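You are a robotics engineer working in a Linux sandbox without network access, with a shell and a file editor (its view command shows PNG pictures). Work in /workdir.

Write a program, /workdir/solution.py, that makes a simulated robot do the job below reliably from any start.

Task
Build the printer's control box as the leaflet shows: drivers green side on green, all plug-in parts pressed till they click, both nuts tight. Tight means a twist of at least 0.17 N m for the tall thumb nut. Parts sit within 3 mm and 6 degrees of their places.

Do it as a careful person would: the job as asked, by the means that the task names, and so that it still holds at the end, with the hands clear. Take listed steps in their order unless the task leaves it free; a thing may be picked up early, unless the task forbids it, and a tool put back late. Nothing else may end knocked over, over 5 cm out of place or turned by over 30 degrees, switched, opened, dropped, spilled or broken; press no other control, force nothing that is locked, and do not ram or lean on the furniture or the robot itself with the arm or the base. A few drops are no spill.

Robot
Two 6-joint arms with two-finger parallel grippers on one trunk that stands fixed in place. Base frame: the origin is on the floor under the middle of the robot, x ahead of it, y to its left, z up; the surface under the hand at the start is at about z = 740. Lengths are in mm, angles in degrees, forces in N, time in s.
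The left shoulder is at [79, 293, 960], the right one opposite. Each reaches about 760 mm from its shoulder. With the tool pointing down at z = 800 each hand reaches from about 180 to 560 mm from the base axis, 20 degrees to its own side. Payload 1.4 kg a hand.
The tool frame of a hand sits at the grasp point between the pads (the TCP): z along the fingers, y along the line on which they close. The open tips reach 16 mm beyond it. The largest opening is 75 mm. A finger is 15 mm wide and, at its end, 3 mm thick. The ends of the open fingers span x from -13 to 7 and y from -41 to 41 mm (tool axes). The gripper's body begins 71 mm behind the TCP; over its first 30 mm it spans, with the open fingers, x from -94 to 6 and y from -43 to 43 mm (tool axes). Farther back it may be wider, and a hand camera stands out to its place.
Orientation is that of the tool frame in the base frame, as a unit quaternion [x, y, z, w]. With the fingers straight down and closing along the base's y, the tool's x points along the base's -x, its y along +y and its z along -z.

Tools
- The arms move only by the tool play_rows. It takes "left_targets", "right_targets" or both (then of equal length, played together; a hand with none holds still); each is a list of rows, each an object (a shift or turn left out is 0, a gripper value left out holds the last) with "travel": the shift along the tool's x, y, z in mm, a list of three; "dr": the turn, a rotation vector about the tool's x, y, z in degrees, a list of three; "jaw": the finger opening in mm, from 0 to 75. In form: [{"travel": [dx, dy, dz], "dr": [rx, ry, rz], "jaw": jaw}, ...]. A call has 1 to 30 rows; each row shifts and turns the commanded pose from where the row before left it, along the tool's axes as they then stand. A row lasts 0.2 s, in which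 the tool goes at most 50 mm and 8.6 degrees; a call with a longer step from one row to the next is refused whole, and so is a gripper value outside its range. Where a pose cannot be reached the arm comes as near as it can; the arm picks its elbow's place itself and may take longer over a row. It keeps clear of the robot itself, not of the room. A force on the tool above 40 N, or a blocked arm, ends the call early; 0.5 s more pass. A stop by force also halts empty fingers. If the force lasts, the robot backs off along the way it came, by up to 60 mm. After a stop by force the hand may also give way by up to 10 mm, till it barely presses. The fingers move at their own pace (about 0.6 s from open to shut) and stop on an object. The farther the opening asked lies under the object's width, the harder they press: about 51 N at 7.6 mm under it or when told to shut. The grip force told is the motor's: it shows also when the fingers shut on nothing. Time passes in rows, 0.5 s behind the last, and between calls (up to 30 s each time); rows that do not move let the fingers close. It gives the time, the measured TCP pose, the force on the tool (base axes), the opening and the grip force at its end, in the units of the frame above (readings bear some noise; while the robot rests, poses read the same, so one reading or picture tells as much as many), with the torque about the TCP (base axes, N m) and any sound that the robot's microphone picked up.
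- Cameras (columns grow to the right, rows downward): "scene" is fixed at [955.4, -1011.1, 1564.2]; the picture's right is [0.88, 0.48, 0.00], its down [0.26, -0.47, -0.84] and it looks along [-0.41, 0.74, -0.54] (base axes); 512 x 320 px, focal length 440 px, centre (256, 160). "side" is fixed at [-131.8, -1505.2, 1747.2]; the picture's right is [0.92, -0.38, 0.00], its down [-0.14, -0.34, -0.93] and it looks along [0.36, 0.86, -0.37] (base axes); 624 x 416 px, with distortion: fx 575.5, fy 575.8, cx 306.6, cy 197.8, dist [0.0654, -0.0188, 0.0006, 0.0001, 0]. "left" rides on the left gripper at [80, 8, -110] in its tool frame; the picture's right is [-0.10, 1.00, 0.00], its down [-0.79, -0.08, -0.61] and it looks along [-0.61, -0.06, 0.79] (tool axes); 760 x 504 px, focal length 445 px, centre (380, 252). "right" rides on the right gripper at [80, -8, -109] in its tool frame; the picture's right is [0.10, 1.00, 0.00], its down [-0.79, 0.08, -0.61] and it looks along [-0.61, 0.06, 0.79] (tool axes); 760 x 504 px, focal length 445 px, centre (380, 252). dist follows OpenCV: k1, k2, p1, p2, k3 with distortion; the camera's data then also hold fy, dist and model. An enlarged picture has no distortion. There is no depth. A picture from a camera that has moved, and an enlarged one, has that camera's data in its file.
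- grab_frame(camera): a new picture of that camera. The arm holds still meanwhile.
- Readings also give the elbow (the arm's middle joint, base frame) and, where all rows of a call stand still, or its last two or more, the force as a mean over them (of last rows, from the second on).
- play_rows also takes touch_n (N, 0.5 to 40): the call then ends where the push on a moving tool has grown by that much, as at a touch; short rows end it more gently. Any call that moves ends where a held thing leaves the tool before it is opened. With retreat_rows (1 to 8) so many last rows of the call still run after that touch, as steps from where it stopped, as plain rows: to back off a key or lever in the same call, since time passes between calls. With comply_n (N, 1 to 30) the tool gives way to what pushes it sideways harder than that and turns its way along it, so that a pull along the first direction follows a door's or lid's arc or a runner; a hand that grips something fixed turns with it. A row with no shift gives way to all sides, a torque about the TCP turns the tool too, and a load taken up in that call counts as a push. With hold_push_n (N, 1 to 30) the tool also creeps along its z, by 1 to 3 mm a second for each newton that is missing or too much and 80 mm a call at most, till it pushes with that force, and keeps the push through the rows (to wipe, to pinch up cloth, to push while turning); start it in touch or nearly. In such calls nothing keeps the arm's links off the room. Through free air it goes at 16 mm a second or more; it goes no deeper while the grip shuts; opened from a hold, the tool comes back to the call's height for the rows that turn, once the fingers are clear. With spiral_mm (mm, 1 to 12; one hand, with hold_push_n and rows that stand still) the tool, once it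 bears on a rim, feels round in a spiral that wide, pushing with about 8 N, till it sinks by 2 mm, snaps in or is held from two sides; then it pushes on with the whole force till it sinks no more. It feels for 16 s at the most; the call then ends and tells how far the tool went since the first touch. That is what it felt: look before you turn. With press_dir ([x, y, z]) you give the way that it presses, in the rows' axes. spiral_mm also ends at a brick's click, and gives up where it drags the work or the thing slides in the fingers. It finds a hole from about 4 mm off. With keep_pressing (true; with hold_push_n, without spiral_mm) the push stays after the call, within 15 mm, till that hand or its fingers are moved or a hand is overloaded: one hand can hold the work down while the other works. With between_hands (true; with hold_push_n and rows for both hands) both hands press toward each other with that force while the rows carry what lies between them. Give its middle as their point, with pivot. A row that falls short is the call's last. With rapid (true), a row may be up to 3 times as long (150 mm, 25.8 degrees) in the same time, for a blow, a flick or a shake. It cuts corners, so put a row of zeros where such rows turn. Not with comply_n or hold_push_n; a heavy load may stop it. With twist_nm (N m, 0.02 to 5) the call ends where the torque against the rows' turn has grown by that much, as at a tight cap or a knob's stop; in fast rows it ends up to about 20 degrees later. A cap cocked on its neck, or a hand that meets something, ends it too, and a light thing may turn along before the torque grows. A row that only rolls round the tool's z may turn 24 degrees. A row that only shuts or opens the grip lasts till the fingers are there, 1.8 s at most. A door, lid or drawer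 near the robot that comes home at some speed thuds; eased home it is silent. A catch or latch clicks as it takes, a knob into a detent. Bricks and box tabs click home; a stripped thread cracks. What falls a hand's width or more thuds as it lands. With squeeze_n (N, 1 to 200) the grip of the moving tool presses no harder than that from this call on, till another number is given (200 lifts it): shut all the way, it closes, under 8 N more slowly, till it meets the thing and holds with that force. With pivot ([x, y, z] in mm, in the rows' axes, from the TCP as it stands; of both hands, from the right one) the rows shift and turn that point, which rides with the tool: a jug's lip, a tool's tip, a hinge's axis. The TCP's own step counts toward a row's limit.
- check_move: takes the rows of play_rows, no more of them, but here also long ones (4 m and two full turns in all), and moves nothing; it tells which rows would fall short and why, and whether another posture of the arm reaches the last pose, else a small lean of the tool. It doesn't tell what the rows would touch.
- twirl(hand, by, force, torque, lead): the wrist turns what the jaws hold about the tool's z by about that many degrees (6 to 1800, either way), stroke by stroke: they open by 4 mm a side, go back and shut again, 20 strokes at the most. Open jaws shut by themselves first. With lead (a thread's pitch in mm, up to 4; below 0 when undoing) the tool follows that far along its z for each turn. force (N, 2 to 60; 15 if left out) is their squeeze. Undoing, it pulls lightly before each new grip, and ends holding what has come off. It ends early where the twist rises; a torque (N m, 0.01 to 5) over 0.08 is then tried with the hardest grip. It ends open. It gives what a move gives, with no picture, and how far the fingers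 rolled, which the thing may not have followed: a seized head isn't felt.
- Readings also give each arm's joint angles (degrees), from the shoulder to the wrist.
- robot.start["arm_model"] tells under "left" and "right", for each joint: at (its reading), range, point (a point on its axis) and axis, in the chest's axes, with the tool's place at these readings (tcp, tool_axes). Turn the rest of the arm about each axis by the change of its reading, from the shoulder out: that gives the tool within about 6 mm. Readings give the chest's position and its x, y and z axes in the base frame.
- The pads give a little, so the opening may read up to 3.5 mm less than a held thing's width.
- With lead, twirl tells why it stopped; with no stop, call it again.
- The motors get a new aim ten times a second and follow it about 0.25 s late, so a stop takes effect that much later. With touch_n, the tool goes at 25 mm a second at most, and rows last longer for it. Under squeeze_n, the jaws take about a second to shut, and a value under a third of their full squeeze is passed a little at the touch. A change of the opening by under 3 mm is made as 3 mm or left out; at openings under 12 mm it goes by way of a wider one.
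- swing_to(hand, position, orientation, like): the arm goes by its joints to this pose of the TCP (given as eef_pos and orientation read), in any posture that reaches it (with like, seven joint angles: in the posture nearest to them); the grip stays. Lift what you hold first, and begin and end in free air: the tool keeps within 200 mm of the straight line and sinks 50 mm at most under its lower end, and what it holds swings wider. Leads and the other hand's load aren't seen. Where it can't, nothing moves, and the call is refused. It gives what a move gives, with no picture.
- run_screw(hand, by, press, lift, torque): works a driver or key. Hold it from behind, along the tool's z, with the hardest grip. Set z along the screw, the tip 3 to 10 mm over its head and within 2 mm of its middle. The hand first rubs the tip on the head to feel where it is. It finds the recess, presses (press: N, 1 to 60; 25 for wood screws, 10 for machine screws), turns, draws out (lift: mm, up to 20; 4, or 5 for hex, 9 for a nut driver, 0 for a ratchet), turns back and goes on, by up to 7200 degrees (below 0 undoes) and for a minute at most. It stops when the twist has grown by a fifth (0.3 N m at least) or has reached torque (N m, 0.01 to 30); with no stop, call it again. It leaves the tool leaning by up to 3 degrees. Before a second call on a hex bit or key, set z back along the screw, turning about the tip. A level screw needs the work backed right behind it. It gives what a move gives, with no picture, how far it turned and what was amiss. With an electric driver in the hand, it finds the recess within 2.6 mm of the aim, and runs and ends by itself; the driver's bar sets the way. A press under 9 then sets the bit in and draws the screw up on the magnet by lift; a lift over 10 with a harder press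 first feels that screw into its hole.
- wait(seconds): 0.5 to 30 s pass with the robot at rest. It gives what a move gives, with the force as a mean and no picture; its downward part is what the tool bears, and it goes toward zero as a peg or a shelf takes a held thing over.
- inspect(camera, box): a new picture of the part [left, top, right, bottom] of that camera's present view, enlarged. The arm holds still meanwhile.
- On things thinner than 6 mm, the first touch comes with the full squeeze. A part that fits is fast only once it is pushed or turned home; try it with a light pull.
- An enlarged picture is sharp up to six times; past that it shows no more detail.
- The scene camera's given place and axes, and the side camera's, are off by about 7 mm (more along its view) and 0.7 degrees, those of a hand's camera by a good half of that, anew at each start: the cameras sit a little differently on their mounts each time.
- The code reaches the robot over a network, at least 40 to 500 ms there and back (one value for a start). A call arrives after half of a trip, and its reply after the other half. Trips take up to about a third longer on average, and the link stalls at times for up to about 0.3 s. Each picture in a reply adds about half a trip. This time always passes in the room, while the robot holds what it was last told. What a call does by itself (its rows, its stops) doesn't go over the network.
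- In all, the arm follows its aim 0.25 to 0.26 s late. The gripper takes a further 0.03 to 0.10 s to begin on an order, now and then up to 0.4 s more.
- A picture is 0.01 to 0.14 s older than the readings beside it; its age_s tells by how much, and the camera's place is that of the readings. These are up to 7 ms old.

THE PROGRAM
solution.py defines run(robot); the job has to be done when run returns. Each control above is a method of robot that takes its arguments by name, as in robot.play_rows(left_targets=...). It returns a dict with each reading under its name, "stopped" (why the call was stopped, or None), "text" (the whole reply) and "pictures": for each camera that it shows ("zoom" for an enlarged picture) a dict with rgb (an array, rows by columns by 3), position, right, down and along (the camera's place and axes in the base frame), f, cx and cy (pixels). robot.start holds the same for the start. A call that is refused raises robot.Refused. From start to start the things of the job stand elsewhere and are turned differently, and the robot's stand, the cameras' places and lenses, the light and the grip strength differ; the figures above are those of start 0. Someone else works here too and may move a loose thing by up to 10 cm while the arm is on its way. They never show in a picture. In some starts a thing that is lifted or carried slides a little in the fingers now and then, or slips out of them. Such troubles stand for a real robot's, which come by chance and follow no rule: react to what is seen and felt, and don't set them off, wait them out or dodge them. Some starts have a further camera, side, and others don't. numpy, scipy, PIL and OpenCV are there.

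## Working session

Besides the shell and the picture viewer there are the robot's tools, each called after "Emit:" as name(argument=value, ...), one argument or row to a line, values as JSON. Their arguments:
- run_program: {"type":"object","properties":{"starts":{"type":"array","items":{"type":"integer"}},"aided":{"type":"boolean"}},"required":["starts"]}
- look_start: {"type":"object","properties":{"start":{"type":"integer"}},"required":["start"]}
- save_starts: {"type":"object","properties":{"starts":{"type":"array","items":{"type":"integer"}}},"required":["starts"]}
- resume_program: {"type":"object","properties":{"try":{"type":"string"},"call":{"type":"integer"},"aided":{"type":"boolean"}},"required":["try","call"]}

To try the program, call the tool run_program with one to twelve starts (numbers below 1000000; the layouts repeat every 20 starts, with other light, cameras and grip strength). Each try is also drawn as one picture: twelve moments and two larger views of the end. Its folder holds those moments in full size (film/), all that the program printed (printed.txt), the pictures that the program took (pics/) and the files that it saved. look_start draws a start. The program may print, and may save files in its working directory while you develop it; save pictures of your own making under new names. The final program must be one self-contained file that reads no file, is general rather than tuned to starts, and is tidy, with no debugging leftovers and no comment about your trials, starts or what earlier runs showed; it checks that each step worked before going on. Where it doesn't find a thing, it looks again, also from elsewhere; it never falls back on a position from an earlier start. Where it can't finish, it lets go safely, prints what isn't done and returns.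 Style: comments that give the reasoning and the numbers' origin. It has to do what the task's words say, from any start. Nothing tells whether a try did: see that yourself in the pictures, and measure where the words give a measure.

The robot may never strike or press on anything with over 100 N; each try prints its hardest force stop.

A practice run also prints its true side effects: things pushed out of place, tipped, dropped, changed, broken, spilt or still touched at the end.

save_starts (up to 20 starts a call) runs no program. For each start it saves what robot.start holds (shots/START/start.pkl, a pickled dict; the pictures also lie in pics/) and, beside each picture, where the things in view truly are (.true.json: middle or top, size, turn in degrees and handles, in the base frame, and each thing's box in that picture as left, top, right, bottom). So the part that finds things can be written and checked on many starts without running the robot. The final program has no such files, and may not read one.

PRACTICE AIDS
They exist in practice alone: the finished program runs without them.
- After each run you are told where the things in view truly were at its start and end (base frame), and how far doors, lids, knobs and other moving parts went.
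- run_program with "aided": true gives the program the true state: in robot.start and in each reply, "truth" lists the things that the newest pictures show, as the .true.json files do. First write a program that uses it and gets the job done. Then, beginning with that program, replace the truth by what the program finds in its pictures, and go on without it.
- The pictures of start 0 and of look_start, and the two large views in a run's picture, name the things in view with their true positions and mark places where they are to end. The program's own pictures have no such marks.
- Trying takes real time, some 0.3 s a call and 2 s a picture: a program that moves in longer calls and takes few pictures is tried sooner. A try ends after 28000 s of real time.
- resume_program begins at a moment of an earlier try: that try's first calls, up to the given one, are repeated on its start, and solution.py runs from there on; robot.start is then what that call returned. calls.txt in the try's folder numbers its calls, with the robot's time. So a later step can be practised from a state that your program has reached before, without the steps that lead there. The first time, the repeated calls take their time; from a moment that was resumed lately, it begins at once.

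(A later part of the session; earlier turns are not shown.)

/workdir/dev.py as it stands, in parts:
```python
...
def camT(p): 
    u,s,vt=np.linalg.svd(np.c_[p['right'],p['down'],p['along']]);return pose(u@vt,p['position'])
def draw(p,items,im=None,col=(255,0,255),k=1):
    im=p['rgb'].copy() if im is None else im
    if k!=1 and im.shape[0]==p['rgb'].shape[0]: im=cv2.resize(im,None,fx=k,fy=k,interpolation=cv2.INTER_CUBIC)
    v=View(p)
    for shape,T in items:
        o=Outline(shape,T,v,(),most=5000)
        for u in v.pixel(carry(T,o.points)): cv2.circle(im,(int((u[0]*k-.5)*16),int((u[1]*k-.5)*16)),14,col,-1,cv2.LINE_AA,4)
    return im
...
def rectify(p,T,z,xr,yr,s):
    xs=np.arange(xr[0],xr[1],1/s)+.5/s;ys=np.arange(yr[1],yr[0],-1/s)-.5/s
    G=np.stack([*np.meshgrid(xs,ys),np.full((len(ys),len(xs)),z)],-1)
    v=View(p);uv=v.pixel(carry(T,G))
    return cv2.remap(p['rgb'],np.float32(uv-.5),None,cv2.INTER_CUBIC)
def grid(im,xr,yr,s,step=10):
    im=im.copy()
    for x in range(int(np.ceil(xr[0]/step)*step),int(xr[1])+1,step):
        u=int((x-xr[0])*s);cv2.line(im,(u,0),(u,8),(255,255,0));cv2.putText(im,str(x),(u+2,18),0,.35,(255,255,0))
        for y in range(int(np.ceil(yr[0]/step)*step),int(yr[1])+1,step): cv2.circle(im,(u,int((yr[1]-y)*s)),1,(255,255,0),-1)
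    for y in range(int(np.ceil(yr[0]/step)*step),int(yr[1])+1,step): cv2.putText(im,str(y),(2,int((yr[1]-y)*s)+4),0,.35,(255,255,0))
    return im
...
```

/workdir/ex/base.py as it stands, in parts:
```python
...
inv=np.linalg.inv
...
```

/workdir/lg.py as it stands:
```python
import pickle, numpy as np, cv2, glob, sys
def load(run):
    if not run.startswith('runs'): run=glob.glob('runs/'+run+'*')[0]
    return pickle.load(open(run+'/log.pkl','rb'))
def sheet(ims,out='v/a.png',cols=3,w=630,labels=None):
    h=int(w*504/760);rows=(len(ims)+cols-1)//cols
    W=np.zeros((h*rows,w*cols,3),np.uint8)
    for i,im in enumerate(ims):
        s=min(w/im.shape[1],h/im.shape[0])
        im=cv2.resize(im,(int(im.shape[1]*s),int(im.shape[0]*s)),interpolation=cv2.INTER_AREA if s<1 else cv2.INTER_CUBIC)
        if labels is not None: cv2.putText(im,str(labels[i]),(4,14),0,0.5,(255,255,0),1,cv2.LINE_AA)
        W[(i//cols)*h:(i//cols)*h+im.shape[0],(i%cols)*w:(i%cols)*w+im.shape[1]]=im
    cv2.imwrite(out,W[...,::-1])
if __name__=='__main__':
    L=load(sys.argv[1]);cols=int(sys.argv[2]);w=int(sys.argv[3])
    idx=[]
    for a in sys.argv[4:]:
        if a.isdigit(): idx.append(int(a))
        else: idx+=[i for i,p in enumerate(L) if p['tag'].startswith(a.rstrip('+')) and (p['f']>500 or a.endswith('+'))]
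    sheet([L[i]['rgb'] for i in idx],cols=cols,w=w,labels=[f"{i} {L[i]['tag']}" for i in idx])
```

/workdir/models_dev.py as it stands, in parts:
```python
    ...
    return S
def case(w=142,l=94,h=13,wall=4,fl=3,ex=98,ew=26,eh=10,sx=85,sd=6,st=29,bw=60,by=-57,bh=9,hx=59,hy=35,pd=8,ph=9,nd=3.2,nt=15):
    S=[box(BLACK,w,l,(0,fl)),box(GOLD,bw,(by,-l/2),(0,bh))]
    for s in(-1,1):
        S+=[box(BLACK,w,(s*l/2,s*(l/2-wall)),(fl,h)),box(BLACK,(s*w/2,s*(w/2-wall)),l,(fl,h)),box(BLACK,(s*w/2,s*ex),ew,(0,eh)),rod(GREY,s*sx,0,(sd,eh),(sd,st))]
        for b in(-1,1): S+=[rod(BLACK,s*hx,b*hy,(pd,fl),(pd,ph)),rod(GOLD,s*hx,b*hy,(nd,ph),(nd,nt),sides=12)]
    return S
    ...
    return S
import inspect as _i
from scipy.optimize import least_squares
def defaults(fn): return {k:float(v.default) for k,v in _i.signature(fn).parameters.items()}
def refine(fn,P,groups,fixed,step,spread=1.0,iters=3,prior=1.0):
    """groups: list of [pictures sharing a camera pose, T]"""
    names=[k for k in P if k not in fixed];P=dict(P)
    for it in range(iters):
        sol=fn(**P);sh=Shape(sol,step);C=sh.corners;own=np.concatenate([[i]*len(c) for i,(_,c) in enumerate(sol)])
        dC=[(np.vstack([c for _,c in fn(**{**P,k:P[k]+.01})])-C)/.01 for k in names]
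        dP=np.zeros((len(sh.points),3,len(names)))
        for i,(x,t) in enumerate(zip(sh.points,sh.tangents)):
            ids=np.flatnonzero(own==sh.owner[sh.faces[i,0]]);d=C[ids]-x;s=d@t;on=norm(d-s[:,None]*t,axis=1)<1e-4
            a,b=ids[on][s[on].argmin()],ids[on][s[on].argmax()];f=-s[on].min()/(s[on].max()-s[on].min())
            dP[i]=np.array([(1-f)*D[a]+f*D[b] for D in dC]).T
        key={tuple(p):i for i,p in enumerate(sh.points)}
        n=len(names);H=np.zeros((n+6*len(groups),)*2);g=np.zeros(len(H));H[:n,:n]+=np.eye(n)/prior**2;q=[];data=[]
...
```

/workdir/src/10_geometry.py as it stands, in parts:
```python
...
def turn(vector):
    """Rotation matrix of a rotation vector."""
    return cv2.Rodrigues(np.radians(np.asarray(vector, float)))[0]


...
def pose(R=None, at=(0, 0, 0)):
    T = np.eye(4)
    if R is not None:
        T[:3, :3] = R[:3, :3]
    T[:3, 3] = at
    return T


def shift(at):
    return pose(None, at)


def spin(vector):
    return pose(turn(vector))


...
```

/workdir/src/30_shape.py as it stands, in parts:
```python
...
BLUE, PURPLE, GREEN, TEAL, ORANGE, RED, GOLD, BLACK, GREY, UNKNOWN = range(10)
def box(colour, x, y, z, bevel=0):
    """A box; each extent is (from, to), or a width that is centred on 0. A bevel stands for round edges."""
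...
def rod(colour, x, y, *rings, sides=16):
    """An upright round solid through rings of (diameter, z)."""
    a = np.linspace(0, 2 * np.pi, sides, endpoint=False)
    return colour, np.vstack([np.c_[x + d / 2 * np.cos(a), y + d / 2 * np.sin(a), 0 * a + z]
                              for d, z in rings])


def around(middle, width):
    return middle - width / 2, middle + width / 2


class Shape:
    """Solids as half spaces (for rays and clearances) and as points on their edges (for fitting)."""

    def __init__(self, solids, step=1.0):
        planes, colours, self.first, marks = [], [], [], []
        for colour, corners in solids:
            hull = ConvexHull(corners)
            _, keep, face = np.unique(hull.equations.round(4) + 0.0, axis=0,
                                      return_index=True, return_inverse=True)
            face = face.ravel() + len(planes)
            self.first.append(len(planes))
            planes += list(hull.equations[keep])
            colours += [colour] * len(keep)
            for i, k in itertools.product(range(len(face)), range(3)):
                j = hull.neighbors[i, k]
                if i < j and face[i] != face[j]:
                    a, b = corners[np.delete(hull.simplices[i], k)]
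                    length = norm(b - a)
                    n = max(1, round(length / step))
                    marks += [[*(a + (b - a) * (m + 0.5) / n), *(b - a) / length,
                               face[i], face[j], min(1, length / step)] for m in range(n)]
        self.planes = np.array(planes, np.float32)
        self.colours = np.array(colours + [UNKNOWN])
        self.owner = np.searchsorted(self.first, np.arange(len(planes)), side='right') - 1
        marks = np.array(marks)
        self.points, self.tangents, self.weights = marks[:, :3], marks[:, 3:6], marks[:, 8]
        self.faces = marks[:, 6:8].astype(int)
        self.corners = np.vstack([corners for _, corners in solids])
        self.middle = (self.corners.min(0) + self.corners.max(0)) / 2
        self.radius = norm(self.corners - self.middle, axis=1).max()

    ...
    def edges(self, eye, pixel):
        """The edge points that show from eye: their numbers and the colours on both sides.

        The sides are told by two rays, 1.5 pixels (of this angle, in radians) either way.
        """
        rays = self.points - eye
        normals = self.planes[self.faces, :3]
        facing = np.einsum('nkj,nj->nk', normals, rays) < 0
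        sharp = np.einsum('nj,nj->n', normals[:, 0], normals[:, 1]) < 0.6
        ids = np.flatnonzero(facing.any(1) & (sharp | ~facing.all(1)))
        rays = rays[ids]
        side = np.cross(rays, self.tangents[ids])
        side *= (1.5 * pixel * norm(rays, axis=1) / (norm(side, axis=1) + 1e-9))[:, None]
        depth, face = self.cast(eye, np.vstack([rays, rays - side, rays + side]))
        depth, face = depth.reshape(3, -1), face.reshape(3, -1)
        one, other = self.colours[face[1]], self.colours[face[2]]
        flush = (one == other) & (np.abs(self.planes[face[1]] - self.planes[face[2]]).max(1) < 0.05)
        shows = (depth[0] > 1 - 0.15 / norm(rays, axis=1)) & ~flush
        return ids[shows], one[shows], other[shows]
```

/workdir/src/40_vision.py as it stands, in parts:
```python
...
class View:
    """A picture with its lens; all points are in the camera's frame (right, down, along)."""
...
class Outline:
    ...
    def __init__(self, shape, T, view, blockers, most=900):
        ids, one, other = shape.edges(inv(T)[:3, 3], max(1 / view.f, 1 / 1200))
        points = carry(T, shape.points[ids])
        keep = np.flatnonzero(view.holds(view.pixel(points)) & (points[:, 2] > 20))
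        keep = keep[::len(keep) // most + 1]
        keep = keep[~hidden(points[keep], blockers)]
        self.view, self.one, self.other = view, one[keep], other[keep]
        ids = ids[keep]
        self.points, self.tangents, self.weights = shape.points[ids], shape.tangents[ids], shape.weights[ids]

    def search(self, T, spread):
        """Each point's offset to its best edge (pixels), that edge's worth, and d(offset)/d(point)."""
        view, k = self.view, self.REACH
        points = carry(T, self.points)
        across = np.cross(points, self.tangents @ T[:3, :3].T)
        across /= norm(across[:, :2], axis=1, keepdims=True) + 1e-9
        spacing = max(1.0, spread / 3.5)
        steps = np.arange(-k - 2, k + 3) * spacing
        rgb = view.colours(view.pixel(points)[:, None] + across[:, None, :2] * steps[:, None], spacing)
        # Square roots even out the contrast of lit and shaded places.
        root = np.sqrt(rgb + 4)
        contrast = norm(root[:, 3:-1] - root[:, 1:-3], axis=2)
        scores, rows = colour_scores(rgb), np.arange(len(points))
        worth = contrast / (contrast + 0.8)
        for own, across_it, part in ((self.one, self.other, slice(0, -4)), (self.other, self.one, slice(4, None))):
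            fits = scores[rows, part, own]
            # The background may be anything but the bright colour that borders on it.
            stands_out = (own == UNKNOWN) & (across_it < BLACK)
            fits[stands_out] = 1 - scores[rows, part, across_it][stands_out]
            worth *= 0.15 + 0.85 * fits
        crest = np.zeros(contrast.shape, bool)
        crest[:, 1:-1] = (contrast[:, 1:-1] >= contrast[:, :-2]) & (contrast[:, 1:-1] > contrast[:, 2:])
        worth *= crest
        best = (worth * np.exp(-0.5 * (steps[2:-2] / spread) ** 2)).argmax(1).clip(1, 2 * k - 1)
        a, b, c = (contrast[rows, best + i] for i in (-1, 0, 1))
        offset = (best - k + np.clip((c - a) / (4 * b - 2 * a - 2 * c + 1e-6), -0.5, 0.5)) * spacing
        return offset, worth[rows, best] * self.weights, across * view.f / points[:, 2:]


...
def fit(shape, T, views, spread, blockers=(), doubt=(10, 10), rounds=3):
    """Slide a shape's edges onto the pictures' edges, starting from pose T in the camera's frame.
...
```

View /workdir/v/a.png

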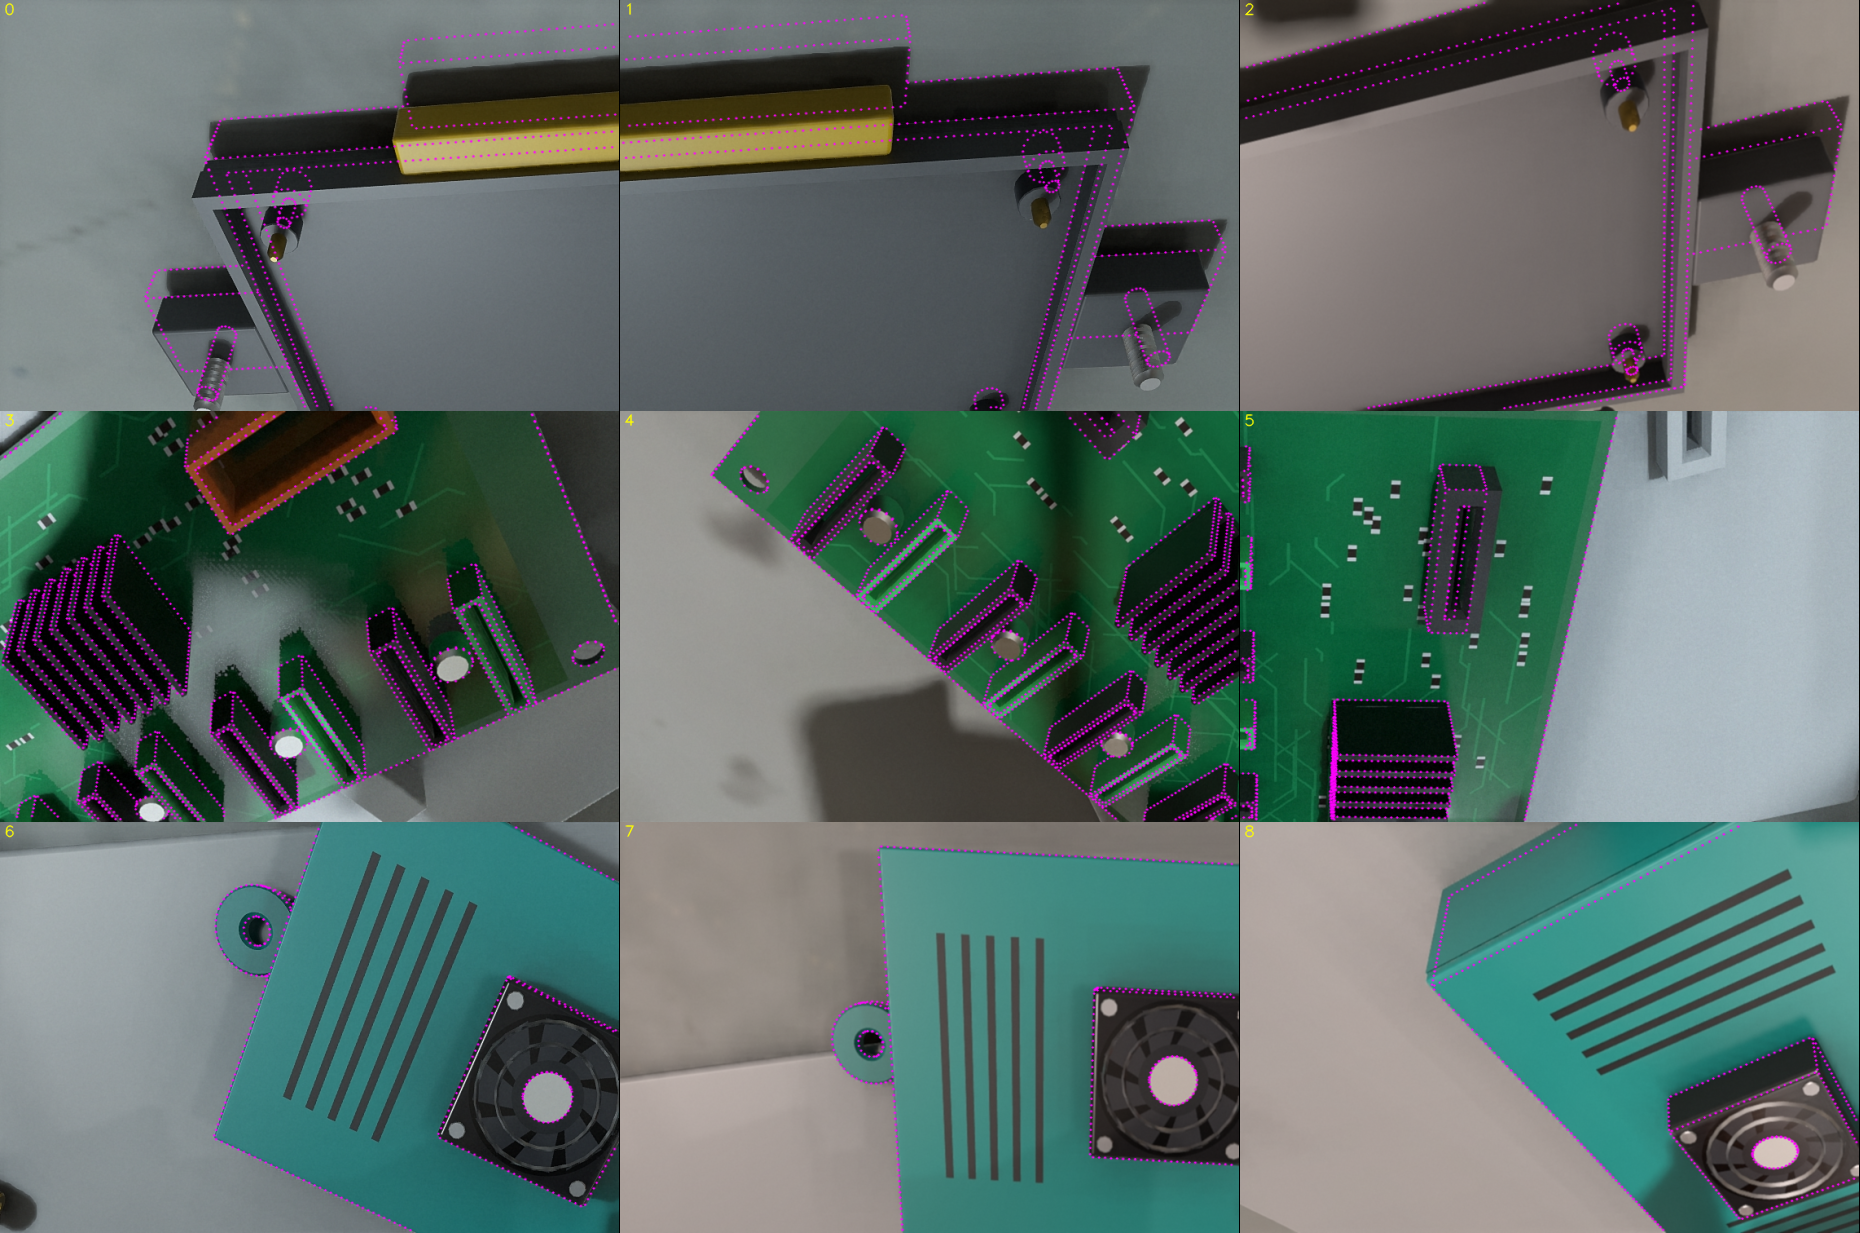

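```bash
cd /workdir; python3 - <<'E'
from models_dev import *
G,P=pickle.load(open('v/case2.pkl','rb'))
g=lambda im:(255*np.clip(im/170,0,1)**.6).astype(np.uint8)
sheet([g(G[0][0][0]['rgb']),g(G[0][0][2]['rgb']),g(G[3][0][2]['rgb']),g(G[3][0][0]['rgb'])],cols=2,w=760)
E
```

```text
(no output)
```

View /workdir/v/a.png

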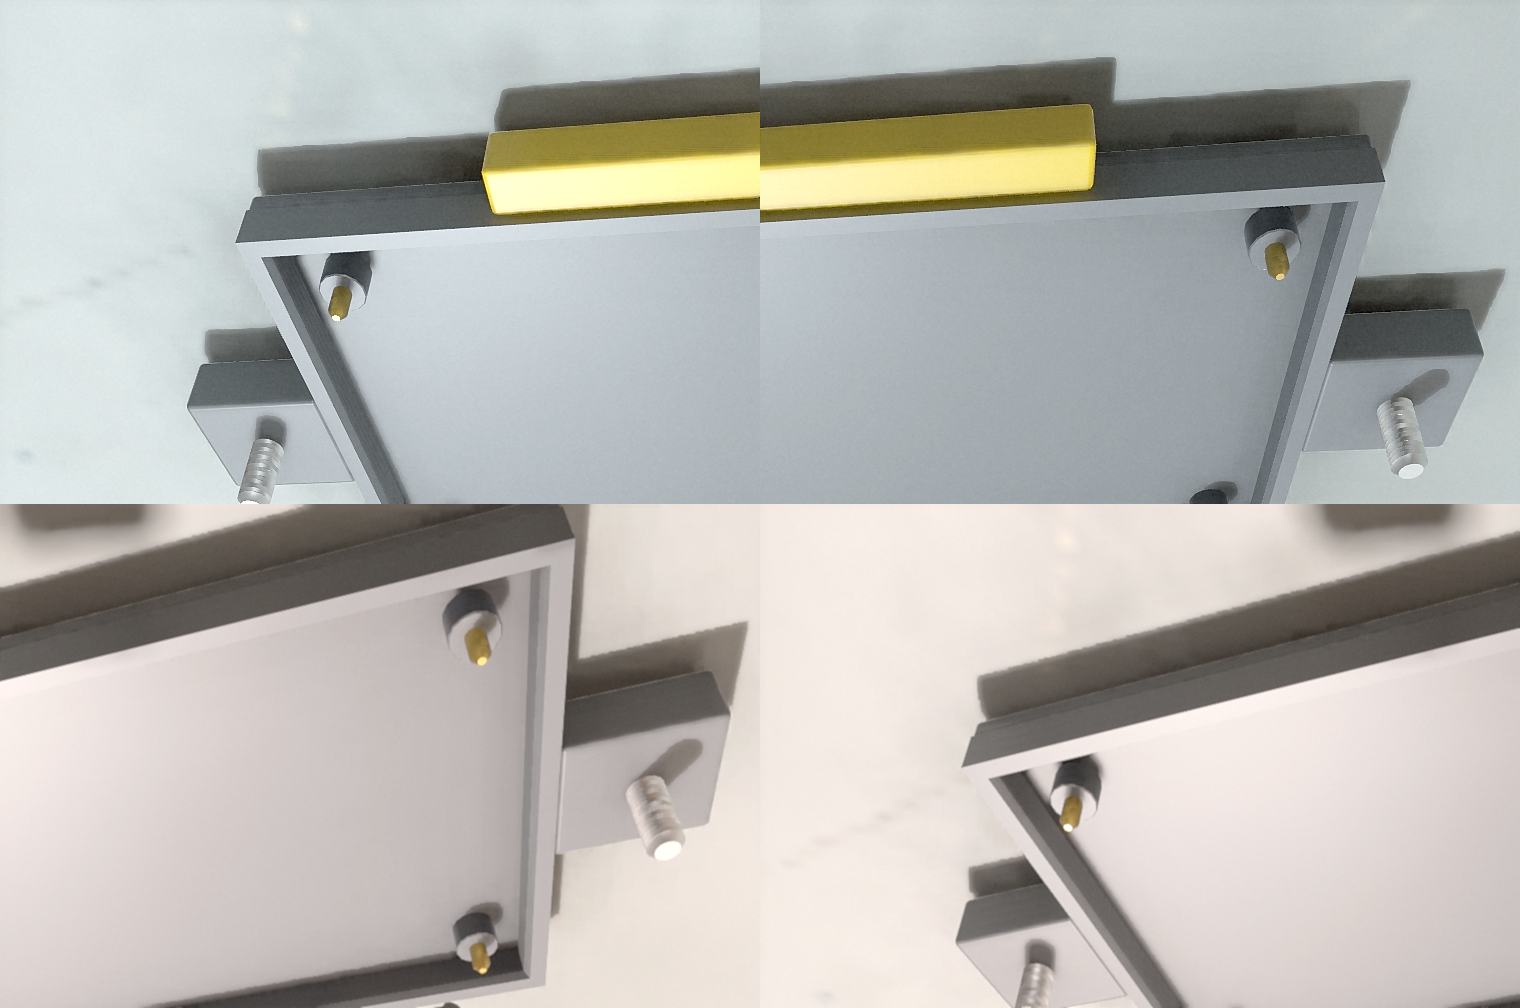

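```bash
cd /workdir; python3 - <<'E'
s=open('src/30_shape.py').read()
s=s.replace('''    def __init__(self, solids, step=1.0):
''','''    def __init__(self, solids, step=1.0, upright=False):
        self.upright = upright
''')
s=s.replace('''their numbers and the colours on both sides.

        The sides are told by two rays, 1.5 pixels (of this angle, in radians) either way.
''','''their numbers, the colours on both sides, and which
        side is the brighter (+1 the second, -1 the first, 0 not known).

        The sides are told by two rays, 1.5 pixels (of this angle, in radians) either way. The light
        comes from above, so on an upright shape a top is brighter than a wall of the same colour.
''')
s=s.replace('''        return ids[shows], one[shows], other[shows]''','''        top = self.planes[face, 2] > 0.9
        brighter = (top[2] * 1 - top[1]) * (one == other) * (face[1:] >= 0).all(0) * self.upright
        return ids[shows], one[shows], other[shows], brighter[shows]''')
open('src/30_shape.py','w').write(s)
s=open('src/40_vision.py').read()
s=s.replace("ids, one, other = shape.edges","ids, one, other, brighter = shape.edges").replace("self.view, self.one, self.other = view, one[keep], other[keep]","self.view, self.one, self.other, self.brighter = view, one[keep], other[keep], brighter[keep]")
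s=s.replace('''        contrast = norm(root[:, 3:-1] - root[:, 1:-3], axis=2)
''','''        change = root[:, 3:-1] - root[:, 1:-3]
        contrast = norm(change, axis=2)
''').replace('''        worth = contrast / (contrast + 0.8)
''','''        worth = contrast / (contrast + 0.8) * np.where(change.sum(2) * self.brighter[:, None] < 0, 0.15, 1)
''')
open('src/40_vision.py','w').write(s)
s=open('models_dev.py').read()
a=s.index('def case(');b=s.index('import inspect')
s=s[:a]+'''def case(w=144,l=96,h=12,wall=3.5,fl=4,ex=98,ew=24,eh=12,sx=86,sd=6,st=29,tip=4,bw=60,by=-57,b0=0,bh=9,hx=59,hy=35,pd=7.2,ph=9,nd=3.0,nt=16,bv=.4):
    S=[box(BLACK,w,l,(0,fl)),box(GOLD,bw,(by,-l/2+1),(b0,bh),bv)]
    for s in(-1,1):
        S+=[box(BLACK,w,(s*l/2,s*(l/2-wall)),(0,h)),box(BLACK,(s*w/2,s*(w/2-wall)),l,(0,h)),box(BLACK,(s*(w/2-1),s*ex),ew,(0,eh)),rod(GREY,s*sx,0,(sd,eh),(sd,st-1),(tip,st))]
        for b in(-1,1): S+=[rod(BLACK,s*hx,b*hy,(pd,fl),(pd,ph)),rod(GOLD,s*hx,b*hy,(nd,ph),(nd,nt-1.5),(1.2,nt),sides=12)]
    return S
def hood(w=144,l=96,h=33.4,fw=39.3,fh=45,sx=86,ed=22.2,e0=0,e1=6,hd=10,hub=11.7,v0=30,vp=7,vw=2,vl=66):
    S=[box(TEAL,w,l,(0,h)),box(BLACK,fw,fw,(h,fh)),rod(GREY,0,0,(hub,fh-.1),(hub,fh+.1))]
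    for s in(-1,1):
        S+=[rod(TEAL,s*sx,0,(ed,e0),(ed,e1),sides=24),rod(TEAL,s*sx,0,(hd,e1-.1),(hd,e1+.06))]
        S+=[box(BLACK,around(s*(v0+k*vp),vw),vl,(h-.1,h+.06)) for k in range(5)]
    return S
'''+s[b:]
s=s.replace("sol=fn(**P);sh=Shape(sol,step)","sol=fn(**P);sh=Shape(sol,step,fn.__name__ in('case',))")
open('models_dev.py','w').write(s)
E
python3 - <<'E'
from models_dev import *
rng=np.random.default_rng(0);ims=[]
G,P=pickle.load(open('v/hood2.pkl','rb'))
xr,yr=(-100,100),(-50,50);p=G[3][0][0];ims.append(grid(rectify(p,G[3][1],33,xr,yr,3.8),xr,yr,3.8))
groups=pickle.load(open('v/case.pkl','rb'));sh=Shape(case(),2,True)
for g in groups:
    p=g[0][0];tr=[t for t in p['truth'] if t['name']=='controller case'][0];v=View(p)
    T0=inv(camT(p))@pose(turn(Z*tr['yaw']),tr['centre'])@shift([0,4.5,-14.5])
    Fs=[fit(sh,T0@shift(rng.normal(size=3)*9)@spin(rng.normal(size=3)*3),[v],6) for k in range(20)]
    F=max(Fs,key=lambda F:F.quality);g[1]=F.T;print(np.round(sorted([F.quality for F in Fs]),2));g[0]=g[0][1:]
P=refine(case,defaults(case),groups,['hx'],1.5,1.5,5,prior=2);P=refine(case,P,groups,['hx'],1.5,.6,2)
pickle.dump((groups,P),open(f'v/case2.pkl','wb'));sh=Shape(case(**P),1.5)
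for gi,k in [(0,0),(0,2),(3,2),(1,1),(2,0)]: ims.append(draw(groups[gi][0][k],[(sh,groups[gi][1])]))
sheet(ims,cols=3,w=620,labels=range(99))
E
```

```text
[0.13 0.13 0.14 0.14 0.15 0.16 0.18 0.19 0.19 0.22 0.23 0.23 0.24 0.24 0.24 0.25 0.3  0.33 0.35 0.37]
[0.1  0.1  0.11 0.11 0.11 0.11 0.12 0.12 0.12 0.2  0.26 0.26 0.27 0.27 0.3  0.31 0.31 0.33 0.35 0.37]
[0.09 0.09 0.15 0.16 0.16 0.26 0.27 0.28 0.28 0.29 0.29 0.29 0.32 0.32 0.32 0.39 0.41 0.42 0.42 0.42]
[0.06 0.08 0.1  0.11 0.11 0.11 0.12 0.13 0.17 0.24 0.26 0.28 0.28 0.29 0.29 0.3  0.3  0.31 0.31 0.32]
[0.13 0.13 0.16 0.22 0.25 0.27 0.29 0.29 0.29 0.29 0.31 0.36 0.36 0.38 0.39 0.44 0.44 0.45 0.45 0.45]
quality [0.37 0.36 0.35 0.27 0.36]
w=145.39?, l=98.90, h=12.28, wall=3.32, fl=4.45?, ex=98.88, ew=24.12, eh=13.23, sx=86.75, sd=6.18, st=28.31?, tip=3.84?, bw=58.60?, by=-57.48?, b0=0.51?, bh=9.26?, hy=36.01, pd=8.02, ph=10.49?, nd=3.10, nt=17.05?, bv=-0.69?
quality [0.38 0.36 0.36 0.27 0.37]
w=145.65?, l=99.11, h=12.25, wall=3.29, fl=4.39?, ex=99.00, ew=24.31, eh=13.21, sx=86.82, sd=6.26, st=28.21?, tip=3.82?, bw=58.49?, by=-57.75?, b0=0.35?, bh=9.38?, hy=36.11, pd=8.07, ph=10.40?, nd=3.13?, nt=16.96?, bv=-0.55?
```

View /workdir/v/a.png

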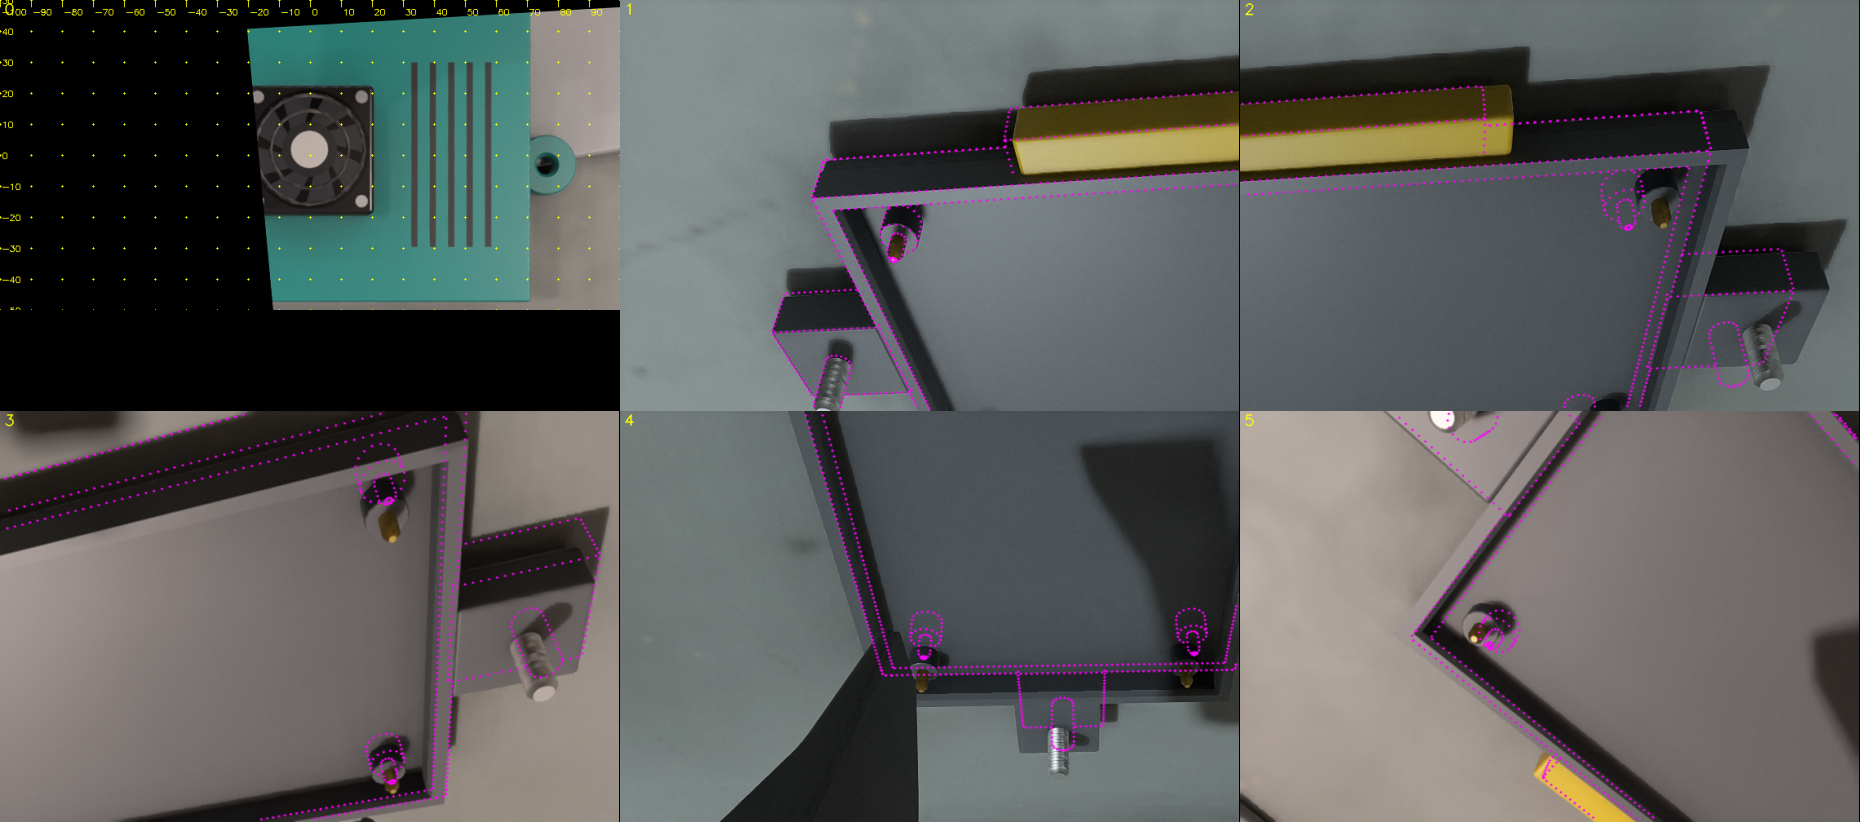

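```bash
cd /workdir && ls && ls src ex v runs && wc -l src/* dev.py models_dev.py lg.py ex/*.py && cat src/10_geometry.py src/30_shape.py
```

```text
all.txt
dev.py
ex
kin_test.py
lg.py
lst.py
models_dev.py
mont.py
pics
runs
shots
solution.py
src
start0
v
ex:
base.py
t1.py
t2.py
t3.py

runs:
002_start0
003_start0
004_start0
005_start19
005_start3
006_start19

src:
10_geometry.py
30_shape.py
40_vision.py

v:
a.png
b.png
card.pkl
card2.pkl
case.pkl
case2.pkl
drv.pkl
fuse.pkl
hood.pkl
hood2.pkl
nut.pkl
scenes0.png
scenes1.png
term.pkl
   72 src/10_geometry.py
  103 src/30_shape.py
  238 src/40_vision.py
   32 dev.py
   84 models_dev.py
   20 lg.py
   97 ex/base.py
   16 ex/t1.py
   25 ex/t2.py
   29 ex/t3.py
  716 total
import itertools

import cv2
import numpy as np
from numpy.linalg import inv, norm
from scipy.spatial import ConvexHull
from scipy.spatial.transform import Rotation


# ---------------------------------------------------------------------------
# Poses: 4 x 4 matrices, millimetres and degrees
# ---------------------------------------------------------------------------

X, Y, Z = np.eye(3)


def unit(v):
    return np.asarray(v, float) / max(norm(v), 1e-9)


def turn(vector):
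    """Rotation matrix of a rotation vector."""
    return cv2.Rodrigues(np.radians(np.asarray(vector, float)))[0]


def turn_of(R):
    """Rotation vector of a rotation matrix or pose."""
    return Rotation.from_matrix(R[:3, :3]).as_rotvec(degrees=True)


def pose(R=None, at=(0, 0, 0)):
    T = np.eye(4)
    if R is not None:
        T[:3, :3] = R[:3, :3]
    T[:3, 3] = at
    return T


def shift(at):
    return pose(None, at)


def spin(vector):
    return pose(turn(vector))


def carry(T, points):
    return np.asarray(points, float) @ T[:3, :3].T + T[:3, 3]


def angle(a, b):
    return np.degrees(np.arccos(np.clip(unit(a) @ unit(b), -1, 1)))


def align(a, b):
    """The smallest rotation that takes direction a to direction b."""
    return turn(unit(np.cross(a, b)) * angle(a, b))


def heading(v):
    return np.degrees(np.arctan2(v[1], v[0]))


def blend(A, B, share):
    """The pose that lies this share of the way from A to B."""
    return pose(A[:3, :3] @ turn(share * turn_of(inv(A) @ B)),
                A[:3, 3] + share * (B[:3, 3] - A[:3, 3]))


def gap(A, B):
    """Distance and angle between two poses."""
    return norm(A[:3, 3] - B[:3, 3]), norm(turn_of(inv(A) @ B))


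# ---------------------------------------------------------------------------
# Shapes: unions of convex, coloured solids
# ---------------------------------------------------------------------------

BLUE, PURPLE, GREEN, TEAL, ORANGE, RED, GOLD, BLACK, GREY, UNKNOWN = range(10)


def box(colour, x, y, z, bevel=0):
    """A box; each extent is (from, to), or a width that is centred on 0. A bevel stands for round edges."""
    spans = [(-e / 2, e / 2) if np.isscalar(e) else e for e in (x, y, z)]
    corners = np.array(list(itertools.product(*spans)), float)
    if bevel:
        inward = bevel * np.sign(corners.mean(0) - corners)
        corners = np.vstack([corners + inward * (1 - axis) for axis in (X, Y, Z)])
    return colour, corners


def rod(colour, x, y, *rings, sides=16):
    """An upright round solid through rings of (diameter, z)."""
    a = np.linspace(0, 2 * np.pi, sides, endpoint=False)
    return colour, np.vstack([np.c_[x + d / 2 * np.cos(a), y + d / 2 * np.sin(a), 0 * a + z]
                              for d, z in rings])


def around(middle, width):
    return middle - width / 2, middle + width / 2


class Shape:
    """Solids as half spaces (for rays and clearances) and as points on their edges (for fitting)."""

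    def __init__(self, solids, step=1.0, upright=False):
        self.upright = upright
        planes, colours, self.first, marks = [], [], [], []
        for colour, corners in solids:
            hull = ConvexHull(corners)
            _, keep, face = np.unique(hull.equations.round(4) + 0.0, axis=0,
                                      return_index=True, return_inverse=True)
            face = face.ravel() + len(planes)
            self.first.append(len(planes))
            planes += list(hull.equations[keep])
            colours += [colour] * len(keep)
            for i, k in itertools.product(range(len(face)), range(3)):
                j = hull.neighbors[i, k]
                if i < j and face[i] != face[j]:
                    a, b = corners[np.delete(hull.simplices[i], k)]
                    length = norm(b - a)
                    n = max(1, round(length / step))
                    marks += [[*(a + (b - a) * (m + 0.5) / n), *(b - a) / length,
                               face[i], face[j], min(1, length / step)] for m in range(n)]
        self.planes = np.array(planes, np.float32)
        self.colours = np.array(colours + [UNKNOWN])
        self.owner = np.searchsorted(self.first, np.arange(len(planes)), side='right') - 1
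        marks = np.array(marks)
        self.points, self.tangents, self.weights = marks[:, :3], marks[:, 3:6], marks[:, 8]
        self.faces = marks[:, 6:8].astype(int)
        self.corners = np.vstack([corners for _, corners in solids])
        self.middle = (self.corners.min(0) + self.corners.max(0)) / 2
        self.radius = norm(self.corners - self.middle, axis=1).max()

    def cast(self, origin, rays):
        """For each ray the distance (in ray lengths) to the first face and its number, -1 for none."""
        slope = self.planes[:, :3] @ np.asarray(rays, np.float32).T
        slope[slope == 0] = 1e-9
        t = -(self.planes @ np.float32([*origin, 1]))[:, None] / slope
        entry = np.where(slope < 0, t, -np.inf)
        near = np.maximum.reduceat(entry, self.first)
        far = np.minimum.reduceat(np.where(slope > 0, t, np.inf), self.first)
        near[(near > far) | (near <= 0)] = np.inf
        solid, depth = near.argmin(0), near.min(0)
        face = np.where(self.owner[:, None] == solid, entry, -np.inf).argmax(0)
        return depth, np.where(np.isfinite(depth), face, -1)

    def clearance(self, points):
        """How far each point lies outside the shape (a lower bound; below 0 inside)."""
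        height = self.planes[:, :3] @ np.float32(points).T + self.planes[:, 3:]
        return np.maximum.reduceat(height, self.first).min(0)

    def edges(self, eye, pixel):
        """The edge points that show from eye: their numbers, the colours on both sides, and which
        side is the brighter (+1 the second, -1 the first, 0 not known).

        The sides are told by two rays, 1.5 pixels (of this angle, in radians) either way. The light
        comes from above, so on an upright shape a top is brighter than a wall of the same colour.
        """
        rays = self.points - eye
        normals = self.planes[self.faces, :3]
        facing = np.einsum('nkj,nj->nk', normals, rays) < 0
        sharp = np.einsum('nj,nj->n', normals[:, 0], normals[:, 1]) < 0.6
        ids = np.flatnonzero(facing.any(1) & (sharp | ~facing.all(1)))
        rays = rays[ids]
        side = np.cross(rays, self.tangents[ids])
        side *= (1.5 * pixel * norm(rays, axis=1) / (norm(side, axis=1) + 1e-9))[:, None]
        depth, face = self.cast(eye, np.vstack([rays, rays - side, rays + side]))
        depth, face = depth.reshape(3, -1), face.reshape(3, -1)
        one, other = self.colours[face[1]], self.colours[face[2]]
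        flush = (one == other) & (np.abs(self.planes[face[1]] - self.planes[face[2]]).max(1) < 0.05)
        shows = (depth[0] > 1 - 0.15 / norm(rays, axis=1)) & ~flush
        top = self.planes[face, 2] > 0.9
        brighter = (top[2] * 1 - top[1]) * (one == other) * (face[1:] >= 0).all(0) * self.upright
        return ids[shows], one[shows], other[shows], brighter[shows]
```

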